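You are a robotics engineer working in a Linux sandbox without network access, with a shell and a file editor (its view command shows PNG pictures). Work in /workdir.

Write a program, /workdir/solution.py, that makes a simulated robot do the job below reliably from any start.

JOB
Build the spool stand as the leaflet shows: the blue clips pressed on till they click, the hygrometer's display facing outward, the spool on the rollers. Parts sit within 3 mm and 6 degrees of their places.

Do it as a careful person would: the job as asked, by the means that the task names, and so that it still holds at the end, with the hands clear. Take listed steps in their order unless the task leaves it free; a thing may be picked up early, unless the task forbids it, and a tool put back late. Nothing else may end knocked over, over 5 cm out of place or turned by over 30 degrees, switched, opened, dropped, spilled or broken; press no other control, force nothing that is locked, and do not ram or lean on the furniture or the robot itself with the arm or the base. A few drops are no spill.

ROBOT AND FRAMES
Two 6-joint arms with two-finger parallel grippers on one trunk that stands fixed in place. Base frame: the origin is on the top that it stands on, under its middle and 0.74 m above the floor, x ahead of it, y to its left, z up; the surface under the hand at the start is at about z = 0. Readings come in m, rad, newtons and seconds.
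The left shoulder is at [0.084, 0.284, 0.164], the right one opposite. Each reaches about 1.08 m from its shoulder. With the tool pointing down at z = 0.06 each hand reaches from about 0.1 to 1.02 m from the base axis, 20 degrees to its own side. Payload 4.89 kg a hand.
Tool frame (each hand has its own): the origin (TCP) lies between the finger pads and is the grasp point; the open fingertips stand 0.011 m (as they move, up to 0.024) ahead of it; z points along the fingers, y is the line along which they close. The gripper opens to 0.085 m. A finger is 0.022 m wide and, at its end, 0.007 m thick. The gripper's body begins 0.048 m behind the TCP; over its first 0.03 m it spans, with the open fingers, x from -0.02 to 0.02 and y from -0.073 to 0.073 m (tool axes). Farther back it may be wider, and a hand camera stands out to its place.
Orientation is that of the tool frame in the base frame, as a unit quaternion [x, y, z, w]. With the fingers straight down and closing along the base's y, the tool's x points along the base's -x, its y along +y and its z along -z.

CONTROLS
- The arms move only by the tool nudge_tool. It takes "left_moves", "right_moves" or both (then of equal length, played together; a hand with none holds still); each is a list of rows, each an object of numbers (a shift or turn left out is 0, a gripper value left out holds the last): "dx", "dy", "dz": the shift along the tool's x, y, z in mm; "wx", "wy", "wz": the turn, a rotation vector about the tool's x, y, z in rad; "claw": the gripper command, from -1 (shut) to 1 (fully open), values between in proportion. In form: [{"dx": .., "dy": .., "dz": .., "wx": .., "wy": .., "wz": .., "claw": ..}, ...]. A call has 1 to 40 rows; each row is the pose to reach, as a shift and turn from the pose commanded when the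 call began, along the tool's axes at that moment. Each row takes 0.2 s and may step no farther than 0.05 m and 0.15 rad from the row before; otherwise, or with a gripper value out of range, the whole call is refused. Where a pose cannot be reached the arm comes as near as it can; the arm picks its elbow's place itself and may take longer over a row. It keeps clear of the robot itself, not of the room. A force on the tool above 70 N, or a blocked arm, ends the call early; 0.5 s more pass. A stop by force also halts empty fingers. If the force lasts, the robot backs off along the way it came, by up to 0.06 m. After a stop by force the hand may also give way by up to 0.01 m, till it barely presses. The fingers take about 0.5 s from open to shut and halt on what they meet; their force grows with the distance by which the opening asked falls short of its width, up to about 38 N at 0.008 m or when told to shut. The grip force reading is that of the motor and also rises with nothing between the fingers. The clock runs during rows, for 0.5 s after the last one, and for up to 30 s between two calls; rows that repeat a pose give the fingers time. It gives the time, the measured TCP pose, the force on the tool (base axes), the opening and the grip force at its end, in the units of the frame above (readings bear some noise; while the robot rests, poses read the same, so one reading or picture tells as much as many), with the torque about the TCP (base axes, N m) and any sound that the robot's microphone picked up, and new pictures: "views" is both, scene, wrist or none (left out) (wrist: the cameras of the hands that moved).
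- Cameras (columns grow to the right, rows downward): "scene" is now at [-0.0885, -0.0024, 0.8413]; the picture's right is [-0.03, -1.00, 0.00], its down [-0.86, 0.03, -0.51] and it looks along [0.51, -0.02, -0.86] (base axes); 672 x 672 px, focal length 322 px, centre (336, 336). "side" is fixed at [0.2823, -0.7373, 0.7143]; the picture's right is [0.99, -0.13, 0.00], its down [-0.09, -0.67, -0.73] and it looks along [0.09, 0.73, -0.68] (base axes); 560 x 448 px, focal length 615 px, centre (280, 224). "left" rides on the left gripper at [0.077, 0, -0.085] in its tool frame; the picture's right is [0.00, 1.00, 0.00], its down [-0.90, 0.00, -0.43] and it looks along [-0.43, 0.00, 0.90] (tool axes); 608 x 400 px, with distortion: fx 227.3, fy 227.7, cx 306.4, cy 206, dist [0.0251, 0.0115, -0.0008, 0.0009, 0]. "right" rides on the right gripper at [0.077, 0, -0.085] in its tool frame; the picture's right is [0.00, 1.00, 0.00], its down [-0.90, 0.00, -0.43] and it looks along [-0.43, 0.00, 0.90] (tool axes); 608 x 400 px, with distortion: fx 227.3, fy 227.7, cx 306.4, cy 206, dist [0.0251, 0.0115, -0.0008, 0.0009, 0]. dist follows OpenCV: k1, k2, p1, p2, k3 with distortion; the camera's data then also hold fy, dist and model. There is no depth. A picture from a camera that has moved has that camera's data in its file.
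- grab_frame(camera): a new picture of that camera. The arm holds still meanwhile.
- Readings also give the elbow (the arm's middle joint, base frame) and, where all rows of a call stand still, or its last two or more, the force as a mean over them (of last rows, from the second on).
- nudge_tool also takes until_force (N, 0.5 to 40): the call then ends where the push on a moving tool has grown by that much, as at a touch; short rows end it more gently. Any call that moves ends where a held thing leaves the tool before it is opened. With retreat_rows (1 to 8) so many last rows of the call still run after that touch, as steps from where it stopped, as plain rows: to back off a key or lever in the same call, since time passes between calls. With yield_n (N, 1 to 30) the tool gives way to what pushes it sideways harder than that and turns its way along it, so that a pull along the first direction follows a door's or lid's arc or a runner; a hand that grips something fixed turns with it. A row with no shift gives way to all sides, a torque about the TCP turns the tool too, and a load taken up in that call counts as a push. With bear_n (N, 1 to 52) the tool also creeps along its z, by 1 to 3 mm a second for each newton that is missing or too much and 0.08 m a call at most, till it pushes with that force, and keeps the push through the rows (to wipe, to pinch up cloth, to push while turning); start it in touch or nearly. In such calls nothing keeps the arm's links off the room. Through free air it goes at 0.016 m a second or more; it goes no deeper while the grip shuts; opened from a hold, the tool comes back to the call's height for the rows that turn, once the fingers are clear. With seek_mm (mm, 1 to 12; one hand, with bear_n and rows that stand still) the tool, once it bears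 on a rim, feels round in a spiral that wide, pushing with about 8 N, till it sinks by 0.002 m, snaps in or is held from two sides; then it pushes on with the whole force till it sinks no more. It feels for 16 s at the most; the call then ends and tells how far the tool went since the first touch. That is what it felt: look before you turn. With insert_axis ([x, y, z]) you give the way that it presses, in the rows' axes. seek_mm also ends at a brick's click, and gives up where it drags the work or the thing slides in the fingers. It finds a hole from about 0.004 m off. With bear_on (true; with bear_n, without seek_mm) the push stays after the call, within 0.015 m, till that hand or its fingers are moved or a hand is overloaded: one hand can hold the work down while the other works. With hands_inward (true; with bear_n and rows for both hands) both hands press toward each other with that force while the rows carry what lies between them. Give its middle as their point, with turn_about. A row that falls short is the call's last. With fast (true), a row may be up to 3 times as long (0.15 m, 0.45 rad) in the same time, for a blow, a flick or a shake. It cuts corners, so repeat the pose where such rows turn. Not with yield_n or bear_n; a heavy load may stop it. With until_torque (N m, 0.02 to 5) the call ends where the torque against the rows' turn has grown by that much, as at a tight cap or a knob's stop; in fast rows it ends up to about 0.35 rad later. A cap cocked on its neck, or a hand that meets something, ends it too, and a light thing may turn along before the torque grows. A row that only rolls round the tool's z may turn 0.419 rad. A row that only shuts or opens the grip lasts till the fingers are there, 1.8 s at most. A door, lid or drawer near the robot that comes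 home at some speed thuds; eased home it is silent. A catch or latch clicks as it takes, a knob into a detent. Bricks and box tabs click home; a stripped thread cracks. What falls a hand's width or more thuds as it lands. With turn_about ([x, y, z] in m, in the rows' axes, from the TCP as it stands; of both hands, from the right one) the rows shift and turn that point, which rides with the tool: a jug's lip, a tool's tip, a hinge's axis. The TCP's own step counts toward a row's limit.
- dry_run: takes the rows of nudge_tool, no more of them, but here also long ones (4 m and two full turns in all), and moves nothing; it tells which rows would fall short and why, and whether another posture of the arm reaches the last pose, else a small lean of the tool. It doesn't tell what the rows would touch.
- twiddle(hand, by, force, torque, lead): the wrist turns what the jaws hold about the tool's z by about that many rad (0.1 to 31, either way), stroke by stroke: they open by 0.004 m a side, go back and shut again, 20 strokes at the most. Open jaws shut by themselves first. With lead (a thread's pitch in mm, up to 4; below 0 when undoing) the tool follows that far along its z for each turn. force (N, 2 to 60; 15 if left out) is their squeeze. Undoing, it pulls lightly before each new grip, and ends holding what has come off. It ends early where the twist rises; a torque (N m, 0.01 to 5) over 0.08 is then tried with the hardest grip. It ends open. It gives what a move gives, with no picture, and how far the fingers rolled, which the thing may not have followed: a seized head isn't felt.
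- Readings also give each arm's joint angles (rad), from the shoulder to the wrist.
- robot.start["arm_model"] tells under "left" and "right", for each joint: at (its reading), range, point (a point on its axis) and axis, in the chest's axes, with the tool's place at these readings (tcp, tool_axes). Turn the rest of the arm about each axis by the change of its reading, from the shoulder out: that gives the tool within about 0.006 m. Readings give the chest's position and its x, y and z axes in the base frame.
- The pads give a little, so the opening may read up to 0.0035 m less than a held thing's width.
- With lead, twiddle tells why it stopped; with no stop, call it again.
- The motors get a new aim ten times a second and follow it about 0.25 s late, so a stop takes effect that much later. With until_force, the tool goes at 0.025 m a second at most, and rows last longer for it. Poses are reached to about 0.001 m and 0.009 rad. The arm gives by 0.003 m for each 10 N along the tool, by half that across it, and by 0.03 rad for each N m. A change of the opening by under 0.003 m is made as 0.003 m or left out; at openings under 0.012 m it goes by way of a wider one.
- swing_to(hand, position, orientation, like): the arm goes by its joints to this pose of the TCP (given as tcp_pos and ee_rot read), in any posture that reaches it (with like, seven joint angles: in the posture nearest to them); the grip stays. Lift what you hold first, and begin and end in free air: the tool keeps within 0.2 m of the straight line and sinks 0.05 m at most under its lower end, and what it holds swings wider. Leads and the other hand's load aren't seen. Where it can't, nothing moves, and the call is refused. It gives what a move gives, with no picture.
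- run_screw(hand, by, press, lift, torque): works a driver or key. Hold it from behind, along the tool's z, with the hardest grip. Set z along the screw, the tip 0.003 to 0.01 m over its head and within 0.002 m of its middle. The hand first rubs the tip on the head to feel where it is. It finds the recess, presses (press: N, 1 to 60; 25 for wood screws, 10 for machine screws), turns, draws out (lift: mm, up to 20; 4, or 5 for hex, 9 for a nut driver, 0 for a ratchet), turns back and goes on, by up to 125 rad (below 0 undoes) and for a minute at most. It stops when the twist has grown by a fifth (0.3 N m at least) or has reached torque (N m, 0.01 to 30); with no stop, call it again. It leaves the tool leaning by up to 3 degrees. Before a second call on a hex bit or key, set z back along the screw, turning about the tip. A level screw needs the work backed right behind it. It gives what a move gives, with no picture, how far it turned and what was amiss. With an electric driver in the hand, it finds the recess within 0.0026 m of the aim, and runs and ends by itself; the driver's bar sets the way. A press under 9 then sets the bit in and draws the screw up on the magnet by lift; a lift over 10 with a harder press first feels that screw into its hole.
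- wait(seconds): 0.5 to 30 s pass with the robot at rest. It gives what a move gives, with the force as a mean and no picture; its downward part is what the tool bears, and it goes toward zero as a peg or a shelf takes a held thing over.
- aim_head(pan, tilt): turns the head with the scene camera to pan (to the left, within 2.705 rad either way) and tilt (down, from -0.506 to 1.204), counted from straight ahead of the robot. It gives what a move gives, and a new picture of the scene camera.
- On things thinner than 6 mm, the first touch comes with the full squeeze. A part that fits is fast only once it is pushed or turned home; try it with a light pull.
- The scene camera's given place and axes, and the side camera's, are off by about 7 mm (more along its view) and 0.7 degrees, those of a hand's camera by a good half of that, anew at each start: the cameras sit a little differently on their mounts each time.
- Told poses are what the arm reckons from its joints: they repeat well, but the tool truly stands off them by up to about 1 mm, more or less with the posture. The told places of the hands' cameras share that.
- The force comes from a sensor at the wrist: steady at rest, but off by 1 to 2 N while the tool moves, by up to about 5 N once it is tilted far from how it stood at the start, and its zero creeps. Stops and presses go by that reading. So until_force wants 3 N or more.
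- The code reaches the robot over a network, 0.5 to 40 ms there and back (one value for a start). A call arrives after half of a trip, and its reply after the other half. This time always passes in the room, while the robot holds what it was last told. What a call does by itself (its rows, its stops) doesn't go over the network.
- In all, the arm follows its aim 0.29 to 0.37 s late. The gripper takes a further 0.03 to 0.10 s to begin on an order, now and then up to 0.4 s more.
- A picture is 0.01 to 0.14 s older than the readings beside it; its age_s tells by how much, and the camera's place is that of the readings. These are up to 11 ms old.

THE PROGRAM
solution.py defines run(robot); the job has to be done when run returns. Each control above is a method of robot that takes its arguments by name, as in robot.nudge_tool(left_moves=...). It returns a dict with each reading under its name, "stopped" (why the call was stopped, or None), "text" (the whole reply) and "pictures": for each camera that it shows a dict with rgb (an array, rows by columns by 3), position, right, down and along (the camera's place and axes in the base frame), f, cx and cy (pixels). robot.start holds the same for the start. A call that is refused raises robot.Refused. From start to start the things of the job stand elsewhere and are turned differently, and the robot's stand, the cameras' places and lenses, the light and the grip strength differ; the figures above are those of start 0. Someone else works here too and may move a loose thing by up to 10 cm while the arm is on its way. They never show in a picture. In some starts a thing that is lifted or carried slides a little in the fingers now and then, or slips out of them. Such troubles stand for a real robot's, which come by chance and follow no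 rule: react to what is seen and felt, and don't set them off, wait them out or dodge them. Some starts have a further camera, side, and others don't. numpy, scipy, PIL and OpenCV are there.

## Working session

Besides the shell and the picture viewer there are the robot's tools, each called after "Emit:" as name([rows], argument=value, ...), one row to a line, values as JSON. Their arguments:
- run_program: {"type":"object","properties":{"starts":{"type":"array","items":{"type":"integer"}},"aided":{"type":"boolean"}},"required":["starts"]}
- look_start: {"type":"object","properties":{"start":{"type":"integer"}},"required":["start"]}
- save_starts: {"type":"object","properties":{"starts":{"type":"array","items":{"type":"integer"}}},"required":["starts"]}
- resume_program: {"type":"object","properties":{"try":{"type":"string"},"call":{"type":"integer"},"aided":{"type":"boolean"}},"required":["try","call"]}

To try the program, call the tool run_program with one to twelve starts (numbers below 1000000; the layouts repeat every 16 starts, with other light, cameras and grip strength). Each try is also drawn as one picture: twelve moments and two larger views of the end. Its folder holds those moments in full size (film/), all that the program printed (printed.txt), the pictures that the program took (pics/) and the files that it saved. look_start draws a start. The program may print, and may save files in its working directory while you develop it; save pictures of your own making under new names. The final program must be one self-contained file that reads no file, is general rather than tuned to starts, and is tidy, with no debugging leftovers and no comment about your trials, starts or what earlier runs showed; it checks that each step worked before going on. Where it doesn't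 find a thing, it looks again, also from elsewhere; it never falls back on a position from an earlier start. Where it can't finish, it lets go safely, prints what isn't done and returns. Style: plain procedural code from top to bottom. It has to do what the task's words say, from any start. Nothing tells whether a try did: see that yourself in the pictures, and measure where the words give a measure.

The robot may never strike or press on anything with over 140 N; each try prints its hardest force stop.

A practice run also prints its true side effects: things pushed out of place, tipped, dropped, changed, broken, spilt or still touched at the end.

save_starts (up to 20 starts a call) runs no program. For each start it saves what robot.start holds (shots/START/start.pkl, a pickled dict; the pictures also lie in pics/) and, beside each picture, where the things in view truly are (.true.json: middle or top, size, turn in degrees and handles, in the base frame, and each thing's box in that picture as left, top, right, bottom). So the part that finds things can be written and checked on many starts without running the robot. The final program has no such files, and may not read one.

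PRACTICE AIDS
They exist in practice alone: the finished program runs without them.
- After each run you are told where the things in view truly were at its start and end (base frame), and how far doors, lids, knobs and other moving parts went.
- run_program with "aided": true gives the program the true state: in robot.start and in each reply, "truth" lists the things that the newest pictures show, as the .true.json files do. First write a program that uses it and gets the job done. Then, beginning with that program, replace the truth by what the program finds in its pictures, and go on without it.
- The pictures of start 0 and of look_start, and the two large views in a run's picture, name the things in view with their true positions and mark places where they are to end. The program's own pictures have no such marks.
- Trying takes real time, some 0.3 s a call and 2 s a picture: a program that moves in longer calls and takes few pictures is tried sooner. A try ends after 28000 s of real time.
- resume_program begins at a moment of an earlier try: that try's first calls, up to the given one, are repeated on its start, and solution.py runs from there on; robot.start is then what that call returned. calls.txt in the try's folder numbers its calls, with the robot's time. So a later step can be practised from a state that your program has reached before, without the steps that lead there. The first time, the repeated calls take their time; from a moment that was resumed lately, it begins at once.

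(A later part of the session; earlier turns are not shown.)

Emit:
run_program(starts=[81,82,83,84,85,86,87,88,89,90,91,92])

```text
start 81: the program ran to its end; ended at 951 s after 511 calls; force stops 0; side effects: none; picture: runs/047_start81/film.png
truly, at the start (base frame, m): stand base middle [0.398, -0.025, 0.008], turned -153.0 degrees; orange side frame middle [0.417, 0.205, 0.033], turned -90.0 degrees; white roller middle [0.347, 0.244, 0.026], turned -90.0 degrees; orange side frame middle [0.463, 0.205, 0.033], turned -90.0 degrees; white roller middle [0.347, 0.164, 0.026], turned -90.0 degrees; green desiccant pod middle [0.195, -0.49, 0.022], turned -13.0 degrees; black hygrometer middle [0.123, -0.115, 0.019], turned -154.0 degrees; yellow filament eye middle [0.28, -0.394, 0.04], turned -113.0 degrees; small sample spool middle [0.351, -0.229, 0.084], turned -96.0 degrees; blue axle clip middle [0.5, 0.301, 0.006], turned 84.0 degrees; blue axle clip middle [0.208, -0.034, 0.006], turned -98.0 degrees; blue axle clip middle [0.183, 0.226, 0.006], turned 74.0 degrees; blue axle clip middle [0.141, -0.052, 0.006], turned -178.0 degrees; leaflet middle [0.658, -0.031, 0.133], turned -90.0 degrees; spool rest middle [0.351, -0.227, 0.01], turned -96.0 degrees; parts board middle [0.365, 0.205, 0.009], turned -90.0 degrees
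truly, at the end (base frame, m): stand base middle [0.397, -0.025, 0.008], turned -153.0 degrees; orange side frame middle [0.413, -0.055, 0.033], turned -153.0 degrees; white roller middle [0.434, -0.008, 0.048], turned -153.0 degrees; orange side frame middle [0.383, 0.005, 0.033], turned -153.0 degrees; white roller middle [0.362, -0.044, 0.048], turned -153.0 degrees; green desiccant pod middle [0.483, 0.018, 0.028], turned -153.0 degrees; black hygrometer middle [0.303, -0.039, 0.025], turned -153.0 degrees; yellow filament eye middle [0.322, -0.09, 0.04], turned -154.0 degrees; small sample spool middle [0.398, -0.025, 0.116], turned -153.0 degrees; blue axle clip middle [0.418, 0.023, 0.063], turned 27.0 degrees; blue axle clip middle [0.377, -0.073, 0.063], turned 27.0 degrees; blue axle clip middle [0.347, -0.013, 0.063], turned 27.0 degrees; blue axle clip middle [0.449, -0.038, 0.063], turned -153.0 degrees; new hot end middle [0.338, 0.97, 0.029], turned -90.0 degrees; spare part rest middle [0.34, 0.97, 0.011], turned -90.0 degrees
The spool stand is built.

start 82: the program ran to its end; ended at 1110 s after 594 calls; force stops 0; side effects: none; picture: runs/047_start82/film.png
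truly, at the start (base frame, m): stand base middle [0.253, -0.057, 0.008], turned 164.0 degrees; orange side frame middle [0.421, 0.152, 0.033], turned -91.0 degrees; white roller middle [0.352, 0.192, 0.026], turned -91.0 degrees; orange side frame middle [0.467, 0.151, 0.033], turned -91.0 degrees; white roller middle [0.35, 0.112, 0.026], turned -91.0 degrees; green desiccant pod middle [0.317, -0.217, 0.022], turned -108.0 degrees; black hygrometer middle [0.153, -0.18, 0.019], turned 58.0 degrees; yellow filament eye middle [0.244, -0.388, 0.04], turned -108.0 degrees; small sample spool middle [0.422, -0.35, 0.084], turned -98.0 degrees; blue axle clip middle [0.093, 0.054, 0.006], turned 114.0 degrees; blue axle clip middle [0.424, 0.288, 0.006], turned -142.0 degrees; blue axle clip middle [0.195, 0.261, 0.006], turned -54.0 degrees; blue axle clip middle [0.19, 0.081, 0.006], turned 33.0 degrees; spool rest middle [0.422, -0.348, 0.01], turned -98.0 degrees; leaflet middle [0.617, 0.005, 0.133], turned -88.0 degrees
truly, at the end (base frame, m): stand base middle [0.254, -0.058, 0.008], turned 164.0 degrees; orange side frame middle [0.245, -0.09, 0.033], turned 164.0 degrees; white roller middle [0.293, -0.068, 0.048], turned 164.0 degrees; orange side frame middle [0.263, -0.025, 0.033], turned 164.0 degrees; white roller middle [0.215, -0.047, 0.048], turned 164.0 degrees; green desiccant pod middle [0.347, -0.083, 0.028], turned -16.0 degrees; black hygrometer middle [0.174, -0.004, 0.025], turned 165.0 degrees; yellow filament eye middle [0.155, -0.055, 0.04], turned -15.0 degrees; small sample spool middle [0.254, -0.058, 0.116], turned -16.0 degrees; blue axle clip middle [0.283, -0.101, 0.063], turned -16.0 degrees; blue axle clip middle [0.302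, -0.036, 0.063], turned -16.0 degrees; blue axle clip middle [0.225, -0.014, 0.063], turned -16.0 degrees; blue axle clip middle [0.206, -0.08, 0.063], turned -16.0 degrees
Trying again: the clip left the fingers
The spool stand is built.

start 83: the program ran to its end; ended at 1014 s after 556 calls; force stops 0; side effects: none; picture: runs/047_start83/film.png
truly, at the start (base frame, m): stand base middle [0.341, 0.009, 0.008], turned -85.0 degrees; orange side frame middle [0.417, 0.255, 0.033], turned -90.0 degrees; white roller middle [0.347, 0.294, 0.026], turned -90.0 degrees; orange side frame middle [0.463, 0.255, 0.033], turned -90.0 degrees; white roller middle [0.347, 0.214, 0.026], turned -90.0 degrees; green desiccant pod middle [0.229, -0.101, 0.022], turned 121.0 degrees; black hygrometer middle [0.274, -0.334, 0.019], turned 146.0 degrees; yellow filament eye middle [0.333, -0.248, 0.04], turned -108.0 degrees; small sample spool middle [0.45, -0.285, 0.084], turned -124.0 degrees; blue axle clip middle [0.18, 0.131, 0.006], turned -33.0 degrees; blue axle clip middle [0.561, 0.255, 0.006], turned -74.0 degrees; blue axle clip middle [0.248, 0.06, 0.006], turned -82.0 degrees; blue axle clip middle [0.471, 0.05, 0.006], turned 7.0 degrees; leaflet middle [0.637, -0.035, 0.133], turned -92.0 degrees; spool rest middle [0.451, -0.284, 0.01], turned -124.0 degrees; parts board middle [0.365, 0.255, 0.009], turned -90.0 degrees
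truly, at the end (base frame, m): stand base middle [0.341, 0.009, 0.008], turned -85.0 degrees; orange side frame middle [0.376, 0.012, 0.033], turned -85.0 degrees; white roller middle [0.339, 0.05, 0.048], turned -85.0 degrees; orange side frame middle [0.308, 0.006, 0.033], turned -85.0 degrees; white roller middle [0.345, -0.031, 0.048], turned -85.0 degrees; green desiccant pod middle [0.334, 0.105, 0.028], turned 95.0 degrees; black hygrometer middle [0.319, -0.083, 0.025], turned -85.0 degrees; yellow filament eye middle [0.373, -0.084, 0.04], turned -85.0 degrees; small sample spool middle [0.341, 0.009, 0.116], turned -85.0 degrees; blue axle clip middle [0.311, -0.033, 0.063], turned -85.0 degrees; blue axle clip middle [0.305, 0.046, 0.063], turned -85.0 degrees; blue axle clip middle [0.372, 0.052, 0.063], turned -85.0 degrees; blue axle clip middle [0.379, -0.028, 0.063], turned -85.0 degrees; new hot end middle [0.338, 1.02, 0.029], turned -90.0 degrees; spare part rest middle [0.34, 1.02, 0.011], turned -90.0 degrees
The spool stand is built.

start 84: the program ran to its end; ended at 1262 s after 661 calls; force stops 0; side effects: none; picture: runs/047_start84/film.png
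truly, at the start (base frame, m): stand base middle [0.359, -0.039, 0.008], turned 179.0 degrees; orange side frame middle [0.391, 0.193, 0.033], turned -88.0 degrees; white roller middle [0.32, 0.229, 0.026], turned -88.0 degrees; orange side frame middle [0.437, 0.195, 0.033], turned -88.0 degrees; white roller middle [0.323, 0.149, 0.026], turned -88.0 degrees; green desiccant pod middle [0.255, -0.261, 0.022], turned 64.0 degrees; black hygrometer middle [0.264, -0.14, 0.019], turned -178.0 degrees; yellow filament eye middle [0.274, -0.445, 0.04], turned -94.0 degrees; small sample spool middle [0.427, -0.359, 0.084], turned -70.0 degrees; blue axle clip middle [0.232, 0.044, 0.006], turned 58.0 degrees; blue axle clip middle [0.111, 0.095, 0.006], turned 73.0 degrees; blue axle clip middle [0.109, 0.035, 0.006], turned 59.0 degrees; blue axle clip middle [0.427, 0.349, 0.006], turned -134.0 degrees; leaflet middle [0.627, -0.109, 0.133], turned -98.0 degrees; spool rest middle [0.427, -0.358, 0.01], turned -70.0 degrees; parts board middle [0.34, 0.19, 0.009], turned -88.0 degrees
truly, at the end (base frame, m): stand base middle [0.359, -0.039, 0.008], turned 179.0 degrees; orange side frame middle [0.359, -0.073, 0.033], turned 179.0 degrees; white roller middle [0.399, -0.039, 0.048], turned 179.0 degrees; orange side frame middle [0.359, -0.005, 0.033], turned 179.0 degrees; white roller middle [0.319, -0.038, 0.048], turned 179.0 degrees; green desiccant pod middle [0.455, -0.04, 0.028], turned 0.0 degrees; black hygrometer middle [0.268, -0.008, 0.025], turned 179.0 degrees; yellow filament eye middle [0.263, -0.062, 0.04], turned -1.0 degrees; small sample spool middle [0.359, -0.039, 0.116], turned -1.0 degrees; blue axle clip middle [0.319, -0.072, 0.063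], turned -1.0 degrees; blue axle clip middle [0.319, -0.004, 0.063], turned 180.0 degrees; blue axle clip middle [0.399, -0.073, 0.063], turned -1.0 degrees; blue axle clip middle [0.399, -0.006, 0.063], turned -1.0 degrees
Trying again: the frame left the fingers
Trying again: the clip left the fingers
The spool stand is built.

start 85: the program ran to its end; ended at 1026 s after 553 calls; force stops 0; side effects: none; picture: runs/047_start85/film.png
truly, at the start (base frame, m): stand base middle [0.401, -0.092, 0.008], turned -142.0 degrees; orange side frame middle [0.417, 0.205, 0.033], turned -90.0 degrees; white roller middle [0.347, 0.244, 0.026], turned -90.0 degrees; orange side frame middle [0.463, 0.205, 0.033], turned -90.0 degrees; white roller middle [0.347, 0.164, 0.026], turned -90.0 degrees; green desiccant pod middle [0.21, -0.132, 0.022], turned 119.0 degrees; black hygrometer middle [0.301, -0.401, 0.019], turned -80.0 degrees; yellow filament eye middle [0.179, -0.321, 0.04], turned -111.0 degrees; small sample spool middle [0.393, -0.325, 0.084], turned -69.0 degrees; blue axle clip middle [0.497, 0.185, 0.006], turned -27.0 degrees; blue axle clip middle [0.166, 0.13, 0.006], turned 54.0 degrees; blue axle clip middle [0.254, 0.35, 0.006], turned -90.0 degrees; blue axle clip middle [0.073, 0.245, 0.006], turned -150.0 degrees; leaflet middle [0.663, -0.084, 0.133], turned -90.0 degrees; parts board middle [0.365, 0.205, 0.009], turned -90.0 degrees; spool rest middle [0.392, -0.323, 0.01], turned -69.0 degrees
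truly, at the end (base frame, m): stand base middle [0.401, -0.092, 0.008], turned -142.0 degrees; orange side frame middle [0.422, -0.119, 0.033], turned -142.0 degrees; white roller middle [0.434, -0.068, 0.048], turned -142.0 degrees; orange side frame middle [0.38, -0.065, 0.033], turned -142.0 degrees; white roller middle [0.369, -0.117, 0.048], turned -142.0 degrees; green desiccant pod middle [0.477, -0.034, 0.028], turned -142.0 degrees; black hygrometer middle [0.311, -0.124, 0.025], turned -142.0 degrees; yellow filament eye middle [0.34, -0.17, 0.04], turned -142.0 degrees; small sample spool middle [0.401, -0.092, 0.116], turned 38.0 degrees; blue axle clip middle [0.39, -0.143, 0.063], turned 38.0 degrees; blue axle clip middle [0.454, -0.094, 0.063], turned 38.0 degrees; blue axle clip middle [0.412, -0.041, 0.063], turned 38.0 degrees; blue axle clip middle [0.349, -0.089, 0.063], turned 38.0 degrees
The spool stand is built.

start 86: the program ran to its end; ended at 1471 s after 731 calls; force stops 0; side effects: none; picture: runs/047_start86/film.png
truly, at the start (base frame, m): stand base middle [0.389, -0.082, 0.008], turned -179.0 degrees; orange side frame middle [0.407, 0.12, 0.033], turned -90.0 degrees; white roller middle [0.337, 0.159, 0.026], turned -90.0 degrees; orange side frame middle [0.453, 0.12, 0.033], turned -90.0 degrees; white roller middle [0.337, 0.079, 0.026], turned -90.0 degrees; green desiccant pod middle [0.167, -0.306, 0.022], turned 91.0 degrees; black hygrometer middle [0.389, -0.205, 0.019], turned -172.0 degrees; yellow filament eye middle [0.277, -0.498, 0.04], turned -91.0 degrees; small sample spool middle [0.337, -0.354, 0.084], turned -80.0 degrees; blue axle clip middle [0.5, 0.031, 0.006], turned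 -129.0 degrees; blue axle clip middle [0.13, 0.187, 0.006], turned 43.0 degrees; blue axle clip middle [0.629, 0.118, 0.006], turned -171.0 degrees; leaflet middle [0.644, -0.131, 0.133], turned -85.0 degrees; spool rest middle [0.337, -0.352, 0.01], turned -80.0 degrees; parts board middle [0.355, 0.12, 0.009], turned -90.0 degrees
truly, at the end (base frame, m): stand base middle [0.39, -0.082, 0.008], turned -179.0 degrees; orange side frame middle [0.39, -0.116, 0.033], turned -179.0 degrees; white roller middle [0.43, -0.08, 0.048], turned 1.0 degrees; orange side frame middle [0.389, -0.048, 0.033], turned -179.0 degrees; white roller middle [0.349, -0.083, 0.048], turned -179.0 degrees; green desiccant pod middle [0.485, -0.08, 0.028], turned 1.0 degrees; black hygrometer middle [0.298, -0.055, 0.025], turned -179.0 degrees; yellow filament eye middle [0.294, -0.108, 0.04], turned 1.0 degrees; small sample spool middle [0.39, -0.082, 0.116], turned 1.0 degrees; blue axle clip middle [0.429, -0.047, 0.063], turned -179.0 degrees; blue axle clip middle [0.43, -0.115, 0.063], turned 1.0 degrees; blue axle clip middle [0.349, -0.049, 0.063], turned 1.0 degrees; blue axle clip middle [0.35, -0.117, 0.063], turned -179.0 degrees; guide rest middle [0.277, -0.498, 0.007], turned -91.0 degrees
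Trying again: the roller left the fingers
Trying again: the roller has slid in the fingers
Trying again: the part met nothing in its place
The spool stand is built.

start 87: the program ran to its end; ended at 1050 s after 570 calls; force stops 0; side effects: none; picture: runs/047_start87/film.png
truly, at the start (base frame, m): stand base middle [0.337, -0.044, 0.008], turned -166.0 degrees; orange side frame middle [0.416, 0.226, 0.033], turned -95.0 degrees; white roller middle [0.349, 0.272, 0.026], turned -95.0 degrees; orange side frame middle [0.461, 0.222, 0.033], turned -95.0 degrees; white roller middle [0.342, 0.192, 0.026], turned -95.0 degrees; green desiccant pod middle [0.163, -0.247, 0.022], turned 128.0 degrees; black hygrometer middle [0.476, -0.3, 0.019], turned -124.0 degrees; yellow filament eye middle [0.239, -0.436, 0.04], turned -105.0 degrees; small sample spool middle [0.367, -0.287, 0.084], turned -116.0 degrees; blue axle clip middle [0.324, 0.085, 0.006], turned 141.0 degrees; blue axle clip middle [0.164, 0.013, 0.006], turned 39.0 degrees; blue axle clip middle [0.181, -0.125, 0.006], turned 81.0 degrees; blue axle clip middle [0.475, -0.188, 0.006], turned -89.0 degrees; leaflet middle [0.647, -0.089, 0.133], turned -94.0 degrees; parts board middle [0.364, 0.231, 0.009], turned -95.0 degrees; spool rest middle [0.368, -0.285, 0.01], turned -116.0 degrees
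truly, at the end (base frame, m): stand base middle [0.345, -0.131, 0.008], turned -169.0 degrees; orange side frame middle [0.352, -0.164, 0.033], turned -169.0 degrees; white roller middle [0.385, -0.122, 0.048], turned -169.0 degrees; orange side frame middle [0.339, -0.097, 0.033], turned -169.0 degrees; white roller middle [0.306, -0.138, 0.048], turned -169.0 degrees; green desiccant pod middle [0.44, -0.112, 0.028], turned -169.0 degrees; black hygrometer middle [0.25, -0.119, 0.025], turned -169.0 degrees; yellow filament eye middle [0.256, -0.173, 0.04], turned 12.0 degrees; small sample spool middle [0.346, -0.131, 0.116], turned -169.0 degrees; blue axle clip middle [0.378, -0.09, 0.063], turned 11.0 degrees; blue axle clip middle [0.3, -0.105, 0.063], turned 11.0 degrees; blue axle clip middle [0.313, -0.172, 0.063], turned 11.0 degrees; blue axle clip middle [0.391, -0.156, 0.063], turned 11.0 degrees
The spool stand is built.

start 88: the program ran to its end; ended at 1019 s after 549 calls; force stops 0; side effects: none; picture: runs/047_start88/film.png
truly, at the start (base frame, m): stand base middle [0.361, -0.083, 0.008], turned -147.0 degrees; orange side frame middle [0.388, 0.213, 0.033], turned -91.0 degrees; white roller middle [0.318, 0.253, 0.026], turned -91.0 degrees; orange side frame middle [0.434, 0.212, 0.033], turned -91.0 degrees; white roller middle [0.317, 0.173, 0.026], turned -91.0 degrees; green desiccant pod middle [0.262, -0.309, 0.022], turned -153.0 degrees; black hygrometer middle [0.424, -0.437, 0.019], turned 9.0 degrees; yellow filament eye middle [0.234, -0.46, 0.04], turned -69.0 degrees; small sample spool middle [0.446, -0.315, 0.084], turned -79.0 degrees; blue axle clip middle [0.513, 0.146, 0.006], turned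 16.0 degrees; blue axle clip middle [0.139, 0.142, 0.006], turned 117.0 degrees; blue axle clip middle [0.282, 0.368, 0.006], turned -111.0 degrees; blue axle clip middle [0.148, -0.03, 0.006], turned -38.0 degrees; leaflet middle [0.639, -0.099, 0.133], turned -91.0 degrees; spool rest middle [0.445, -0.313, 0.01], turned -79.0 degrees; parts board middle [0.336, 0.214, 0.009], turned -91.0 degrees
truly, at the end (base frame, m): stand base middle [0.361, -0.083, 0.008], turned -147.0 degrees; orange side frame middle [0.379, -0.111, 0.033], turned -147.0 degrees; white roller middle [0.396, -0.062, 0.048], turned -147.0 degrees; orange side frame middle [0.343, -0.054, 0.033], turned -147.0 degrees; white roller middle [0.327, -0.104, 0.048], turned -147.0 degrees; green desiccant pod middle [0.442, -0.031, 0.028], turned -147.0 degrees; black hygrometer middle [0.268, -0.107, 0.025], turned -147.0 degrees; yellow filament eye middle [0.293, -0.155, 0.04], turned 33.0 degrees; small sample spool middle [0.361, -0.083, 0.116], turned 33.0 degrees; blue axle clip middle [0.413, -0.09, 0.063], turned 32.0 degrees; blue axle clip middle [0.309, -0.075, 0.063], turned 32.0 degrees; blue axle clip middle [0.376, -0.032, 0.063], turned -147.0 degrees; blue axle clip middle [0.346, -0.133, 0.063], turned 33.0 degrees; new hot end middle [0.338, 0.97, 0.029], turned -90.0 degrees; spare part rest middle [0.34, 0.97, 0.011], turned -90.0 degrees; guide rest middle [0.234, -0.46, 0.007], turned -69.0 degrees
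The spool stand is built.

start 89: the program ran to its end; ended at 1253 s after 681 calls; force stops 0; side effects: none; picture: runs/047_start89/film.png
truly, at the start (base frame, m): stand base middle [0.38, -0.045, 0.008], turned 146.0 degrees; orange side frame middle [0.417, 0.205, 0.033], turned -90.0 degrees; white roller middle [0.347, 0.244, 0.026], turned -90.0 degrees; orange side frame middle [0.463, 0.205, 0.033], turned -90.0 degrees; white roller middle [0.347, 0.164, 0.026], turned -90.0 degrees; green desiccant pod middle [0.178, -0.18, 0.022], turned -53.0 degrees; black hygrometer middle [0.348, -0.294, 0.019], turned -32.0 degrees; yellow filament eye middle [0.23, -0.381, 0.04], turned -54.0 degrees; small sample spool middle [0.451, -0.315, 0.084], turned -106.0 degrees; blue axle clip middle [0.594, 0.094, 0.006], turned 128.0 degrees; blue axle clip middle [0.13, 0.198, 0.006], turned 74.0 degrees; blue axle clip middle [0.098, 0.026, 0.006], turned 65.0 degrees; blue axle clip middle [0.179, -0.03, 0.006], turned 58.0 degrees; leaflet middle [0.642, -0.18, 0.133], turned -87.0 degrees; spool rest middle [0.452, -0.314, 0.01], turned -106.0 degrees; parts board middle [0.365, 0.205, 0.009], turned -90.0 degrees
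truly, at the end (base frame, m): stand base middle [0.381, -0.045, 0.008], turned 146.0 degrees; orange side frame middle [0.362, -0.073, 0.033], turned -34.0 degrees; white roller middle [0.414, -0.068, 0.048], turned -34.0 degrees; orange side frame middle [0.4, -0.017, 0.033], turned -34.0 degrees; white roller middle [0.348, -0.023, 0.048], turned -34.0 degrees; green desiccant pod middle [0.461, -0.099, 0.028], turned -34.0 degrees; black hygrometer middle [0.322, 0.031, 0.025], turned 146.0 degrees; yellow filament eye middle [0.288, -0.011, 0.04], turned -35.0 degrees; small sample spool middle [0.382, -0.045, 0.116], turned -34.0 degrees; blue axle clip middle [0.367, 0.005, 0.063], turned 146.0 degrees; blue axle clip middle [0.395, -0.096, 0.063], turned -34.0 degrees; blue axle clip middle [0.329, -0.051, 0.063], turned -34.0 degrees; blue axle clip middle [0.433, -0.04, 0.063], turned -34.0 degrees
Trying again: the clip has slid in the fingers
Trying again: the clip left the fingers
Trying again: the clip did not click
Trying again: the hygrometer left the fingers
The spool stand is built.

start 90: the program ran to its end; ended at 1008 s after 548 calls; force stops 0; side effects: none; picture: runs/047_start90/film.png
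truly, at the start (base frame, m): stand base middle [0.27, -0.11, 0.008], turned -168.0 degrees; orange side frame middle [0.389, 0.245, 0.033], turned -94.0 degrees; white roller middle [0.321, 0.289, 0.026], turned -94.0 degrees; orange side frame middle [0.435, 0.242, 0.033], turned -94.0 degrees; white roller middle [0.316, 0.209, 0.026], turned -94.0 degrees; green desiccant pod middle [0.204, -0.243, 0.022], turned 44.0 degrees; black hygrometer middle [0.2, -0.365, 0.019], turned 161.0 degrees; yellow filament eye middle [0.319, -0.325, 0.04], turned -61.0 degrees; small sample spool middle [0.429, -0.281, 0.084], turned -111.0 degrees; blue axle clip middle [0.283, 0.083, 0.006], turned 156.0 degrees; blue axle clip middle [0.349, 0.078, 0.006], turned 96.0 degrees; blue axle clip middle [0.196, 0.027, 0.006], turned 66.0 degrees; blue axle clip middle [0.471, 0.102, 0.006], turned 125.0 degrees; spool rest middle [0.429, -0.279, 0.01], turned -111.0 degrees; guide rest middle [0.319, -0.325, 0.007], turned -61.0 degrees; leaflet middle [0.643, 0.002, 0.133], turned -89.0 degrees
truly, at the end (base frame, m): stand base middle [0.27, -0.11, 0.008], turned -168.0 degrees; orange side frame middle [0.277, -0.143, 0.033], turned -168.0 degrees; white roller middle [0.31, -0.101, 0.048], turned -168.0 degrees; orange side frame middle [0.263, -0.077, 0.033], turned -168.0 degrees; white roller middle [0.23, -0.118, 0.048], turned -168.0 degrees; green desiccant pod middle [0.364, -0.09, 0.028], turned 12.0 degrees; black hygrometer middle [0.175, -0.1, 0.025], turned -168.0 degrees; yellow filament eye middle [0.181, -0.153, 0.04], turned 12.0 degrees; small sample spool middle [0.27, -0.11, 0.116], turned 12.0 degrees; blue axle clip middle [0.224, -0.085, 0.063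], turned 12.0 degrees; blue axle clip middle [0.316, -0.135, 0.063], turned 12.0 degrees; blue axle clip middle [0.238, -0.152, 0.063], turned 12.0 degrees; blue axle clip middle [0.302, -0.068, 0.063], turned -168.0 degrees
The spool stand is built.

start 91: the program ran to its end; ended at 1209 s after 662 calls; force stops 0; side effects: none; picture: runs/047_start91/film.png
truly, at the start (base frame, m): stand base middle [0.249, -0.104, 0.008], turned -19.0 degrees; orange side frame middle [0.425, 0.232, 0.033], turned -90.0 degrees; white roller middle [0.355, 0.271, 0.026], turned -90.0 degrees; orange side frame middle [0.471, 0.232, 0.033], turned -90.0 degrees; white roller middle [0.355, 0.191, 0.026], turned -90.0 degrees; green desiccant pod middle [0.194, 0.071, 0.022], turned 20.0 degrees; black hygrometer middle [0.312, -0.246, 0.019], turned 41.0 degrees; yellow filament eye middle [0.214, -0.385, 0.04], turned -59.0 degrees; small sample spool middle [0.467, -0.334, 0.084], turned -81.0 degrees; blue axle clip middle [0.072, 0.061, 0.006], turned 103.0 degrees; blue axle clip middle [0.447, 0.055, 0.006], turned -13.0 degrees; blue axle clip middle [0.237, 0.159, 0.006], turned -89.0 degrees; blue axle clip middle [0.62, 0.173, 0.006], turned -103.0 degrees; leaflet middle [0.643, -0.077, 0.133], turned -90.0 degrees; spool rest middle [0.467, -0.332, 0.01], turned -81.0 degrees; parts board middle [0.373, 0.232, 0.009], turned -90.0 degrees
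truly, at the end (base frame, m): stand base middle [0.249, -0.104, 0.008], turned -19.0 degrees; orange side frame middle [0.26, -0.072, 0.033], turned 161.0 degrees; white roller middle [0.211, -0.09, 0.048], turned 161.0 degrees; orange side frame middle [0.238, -0.136, 0.033], turned 161.0 degrees; white roller middle [0.288, -0.117, 0.048], turned 161.0 degrees; green desiccant pod middle [0.158, -0.073, 0.028], turned -19.0 degrees; black hygrometer middle [0.325, -0.161, 0.025], turned -19.0 degrees; yellow filament eye middle [0.348, -0.112, 0.04], turned -19.0 degrees; small sample spool middle [0.249, -0.104, 0.116], turned -19.0 degrees; blue axle clip middle [0.222, -0.059, 0.063], turned -19.0 degrees; blue axle clip middle [0.298, -0.085, 0.063], turned -19.0 degrees; blue axle clip middle [0.2, -0.123, 0.063], turned 162.0 degrees; blue axle clip middle [0.276, -0.149, 0.063], turned -19.0 degrees
Trying again: the roller is not where it was
Trying again: the clip has slid in the fingers
Trying again: the clip is not seen in its place
The spool stand is built.

start 92: the program ran to its end; ended at 1002 s after 532 calls; force stops 0; side effects: none; picture: runs/047_start92/film.png
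truly, at the start (base frame, m): stand base middle [0.426, -0.017, 0.008], turned -81.0 degrees; orange side frame middle [0.438, 0.238, 0.033], turned -88.0 degrees; white roller middle [0.367, 0.275, 0.026], turned -88.0 degrees; orange side frame middle [0.484, 0.239, 0.033], turned -88.0 degrees; white roller middle [0.369, 0.195, 0.026], turned -88.0 degrees; green desiccant pod middle [0.417, -0.403, 0.022], turned 134.0 degrees; black hygrometer middle [0.236, -0.131, 0.019], turned -78.0 degrees; yellow filament eye middle [0.232, -0.313, 0.04], turned -129.0 degrees; small sample spool middle [0.453, -0.244, 0.084], turned -111.0 degrees; blue axle clip middle [0.306, 0.391, 0.006], turned -104.0 degrees; blue axle clip middle [0.318, 0.043, 0.006], turned -85.0 degrees; blue axle clip middle [0.196, 0.107, 0.006], turned 14.0 degrees; blue axle clip middle [0.237, -0.051, 0.006], turned -160.0 degrees; leaflet middle [0.641, 0.084, 0.133], turned -84.0 degrees; spool rest middle [0.454, -0.242, 0.01], turned -111.0 degrees; parts board middle [0.386, 0.236, 0.009], turned -88.0 degrees
truly, at the end (base frame, m): stand base middle [0.427, -0.017, 0.008], turned -81.0 degrees; orange side frame middle [0.46, -0.012, 0.033], turned -81.0 degrees; white roller middle [0.42, 0.023, 0.048], turned -81.0 degrees; orange side frame middle [0.393, -0.022, 0.033], turned -81.0 degrees; white roller middle [0.433, -0.057, 0.048], turned -81.0 degrees; green desiccant pod middle [0.411, 0.078, 0.028], turned -81.0 degrees; black hygrometer middle [0.412, -0.112, 0.025], turned -81.0 degrees; yellow filament eye middle [0.466, -0.108, 0.04], turned -81.0 degrees; small sample spool middle [0.426, -0.017, 0.116], turned -81.0 degrees; blue axle clip middle [0.387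, 0.017, 0.063], turned 99.0 degrees; blue axle clip middle [0.467, -0.052, 0.063], turned 99.0 degrees; blue axle clip middle [0.399, -0.062, 0.063], turned 99.0 degrees; blue axle clip middle [0.454, 0.027, 0.063], turned 99.0 degrees
The spool stand is built.
```

```bash
cd /workdir && cat > dev/end047.py <<'E'
import numpy as np
# base, frame, roller, frame, roller, pod, hygro, eye, spool, clips  (x, y, z, yaw)
D={
81:"397 -25 8 -153;413 -55 33 -153;434 -8 48 -153;383 5 33 -153;362 -44 48 -153;483 18 28 -153;303 -39 25 -153;322 -90 40 -154;398 -25 116 -153;418 23 63 27;377 -73 63 27;347 -13 63 27;449 -38 63 -153",
82:"254 -58 8 164;245 -90 33 164;293 -68 48 164;263 -25 33 164;215 -47 48 164;347 -83 28 -16;174 -4 25 165;155 -55 40 -15;254 -58 116 -16;283 -101 63 -16;302 -36 63 -16;225 -14 63 -16;206 -80 63 -16",
83:"341 9 8 -85;376 12 33 -85;339 50 48 -85;308 6 33 -85;345 -31 48 -85;334 105 28 95;319 -83 25 -85;373 -84 40 -85;341 9 116 -85;311 -33 63 -85;305 46 63 -85;372 52 63 -85;379 -28 63 -85",
84:"359 -39 8 179;359 -73 33 179;399 -39 48 179;359 -5 33 179;319 -38 48 179;455 -40 28 0;268 -8 25 179;263 -62 40 -1;359 -39 116 -1;319 -72 63 -1;319 -4 63 180;399 -73 63 -1;399 -6 63 -1",
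85:"401 -92 8 -142;422 -119 33 -142;434 -68 48 -142;380 -65 33 -142;369 -117 48 -142;477 -34 28 -142;311 -124 25 -142;340 -170 40 -142;401 -92 116 38;390 -143 63 38;454 -94 63 38;412 -41 63 38;349 -89 63 38",
86:"390 -82 8 -179;390 -116 33 -179;430 -80 48 1;389 -48 33 -179;349 -83 48 -179;485 -80 28 1;298 -55 25 -179;294 -108 40 1;390 -82 116 1;429 -47 63 -179;430 -115 63 1;349 -49 63 1;350 -117 63 -179",
87:"345 -131 8 -169;352 -164 33 -169;385 -122 48 -169;339 -97 33 -169;306 -138 48 -169;440 -112 28 -169;250 -119 25 -169;256 -173 40 12;346 -131 116 -169;378 -90 63 11;300 -105 63 11;313 -172 63 11;391 -156 63 11",
88:"361 -83 8 -147;379 -111 33 -147;396 -62 48 -147;343 -54 33 -147;327 -104 48 -147;442 -31 28 -147;268 -107 25 -147;293 -155 40 33;361 -83 116 33;413 -90 63 32;309 -75 63 32;376 -32 63 -147;346 -133 63 33",
89:"381 -45 8 146;362 -73 33 -34;414 -68 48 -34;400 -17 33 -34;348 -23 48 -34;461 -99 28 -34;322 31 25 146;288 -11 40 -35;382 -45 116 -34;367 5 63 146;395 -96 63 -34;329 -51 63 -34;433 -40 63 -34",
90:"270 -110 8 -168;277 -143 33 -168;310 -101 48 -168;263 -77 33 -168;230 -118 48 -168;364 -90 28 12;175 -100 25 -168;181 -153 40 12;270 -110 116 12;224 -85 63 12;316 -135 63 12;238 -152 63 12;302 -68 63 -168",
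91:"249 -104 8 -19;260 -72 33 161;211 -90 48 161;238 -136 33 161;288 -117 48 161;158 -73 28 -19;325 -161 25 -19;348 -112 40 -19;249 -104 116 -19;222 -59 63 -19;298 -85 63 -19;200 -123 63 162;276 -149 63 -19",
92:"427 -17 8 -81;460 -12 33 -81;420 23 48 -81;393 -22 33 -81;433 -57 48 -81;411 78 28 -81;412 -112 25 -81;466 -108 40 -81;426 -17 116 -81;387 17 63 99;467 -52 63 99;399 -62 63 99;454 27 63 99"}
F=[(0,34),(0,-34)];R=[(40,0),(-40,0)];C=[(x,y) for x in(40,-40) for y in (34,-34)]
S=[F,R,F,R,[(-96,0)],[(91,-30)],[(96,24)],[(0,0)],C,C,C,C]
for k,v in D.items():
    a=np.array([[float(t) for t in r.split()] for r in v.split(';')]);b=a[0];t=np.radians(b[3])
    M=np.array([[np.cos(t),np.sin(t)],[-np.sin(t),np.cos(t)]])
    e=[np.linalg.norm(np.array(s)-M@(p[:2]-b[:2]),axis=1).min() for p,s in zip(a[1:],S)]
    y=abs((a[1:,3]-b[3]+90)%180-90).max(); h=abs((a[6,3]-b[3]+180)%360-180)
    print(k,'worst mm',round(max(e),1),'worst deg',y,'display deg',h)
E
python3 dev/end047.py; ls runs/047_start87; head -5 runs/047_start89/calls.txt; for d in runs/047_start*; do echo -n "$d "; grep -ci snap $d/calls.txt; done
```

```text
81 worst mm 1.8 worst deg 1.0 display deg 0.0
82 worst mm 1.6 worst deg 1.0 display deg 1.0
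83 worst mm 1.9 worst deg 0.0 display deg 0.0
84 worst mm 0.9 worst deg 1.0 display deg 0.0
85 worst mm 1.6 worst deg 0.0 display deg 0.0
86 worst mm 1.5 worst deg 0.0 display deg 0.0
87 worst mm 1.6 worst deg 1.0 display deg 0.0
88 worst mm 1.7 worst deg 1.0 display deg 0.0
89 worst mm 1.0 worst deg 1.0 display deg 0.0
90 worst mm 1.1 worst deg 0.0 display deg 0.0
91 worst mm 1.2 worst deg 1.0 display deg 0.0
92 worst mm 1.0 worst deg 0.0 display deg 0.0
calls.txt
film
film.png
pics
printed.txt
solution.py
1 0.1 s dry_run
2 6.3 s nudge_tool
3 6.4 s dry_run
4 10.0 s nudge_tool
5 10.0 s grab_frame
runs/047_start81 0
runs/047_start82 0
runs/047_start83 0
runs/047_start84 0
runs/047_start85 0
runs/047_start86 0
runs/047_start87 0
runs/047_start88 0
runs/047_start89 0
runs/047_start90 0
runs/047_start91 0
runs/047_start92 0
```

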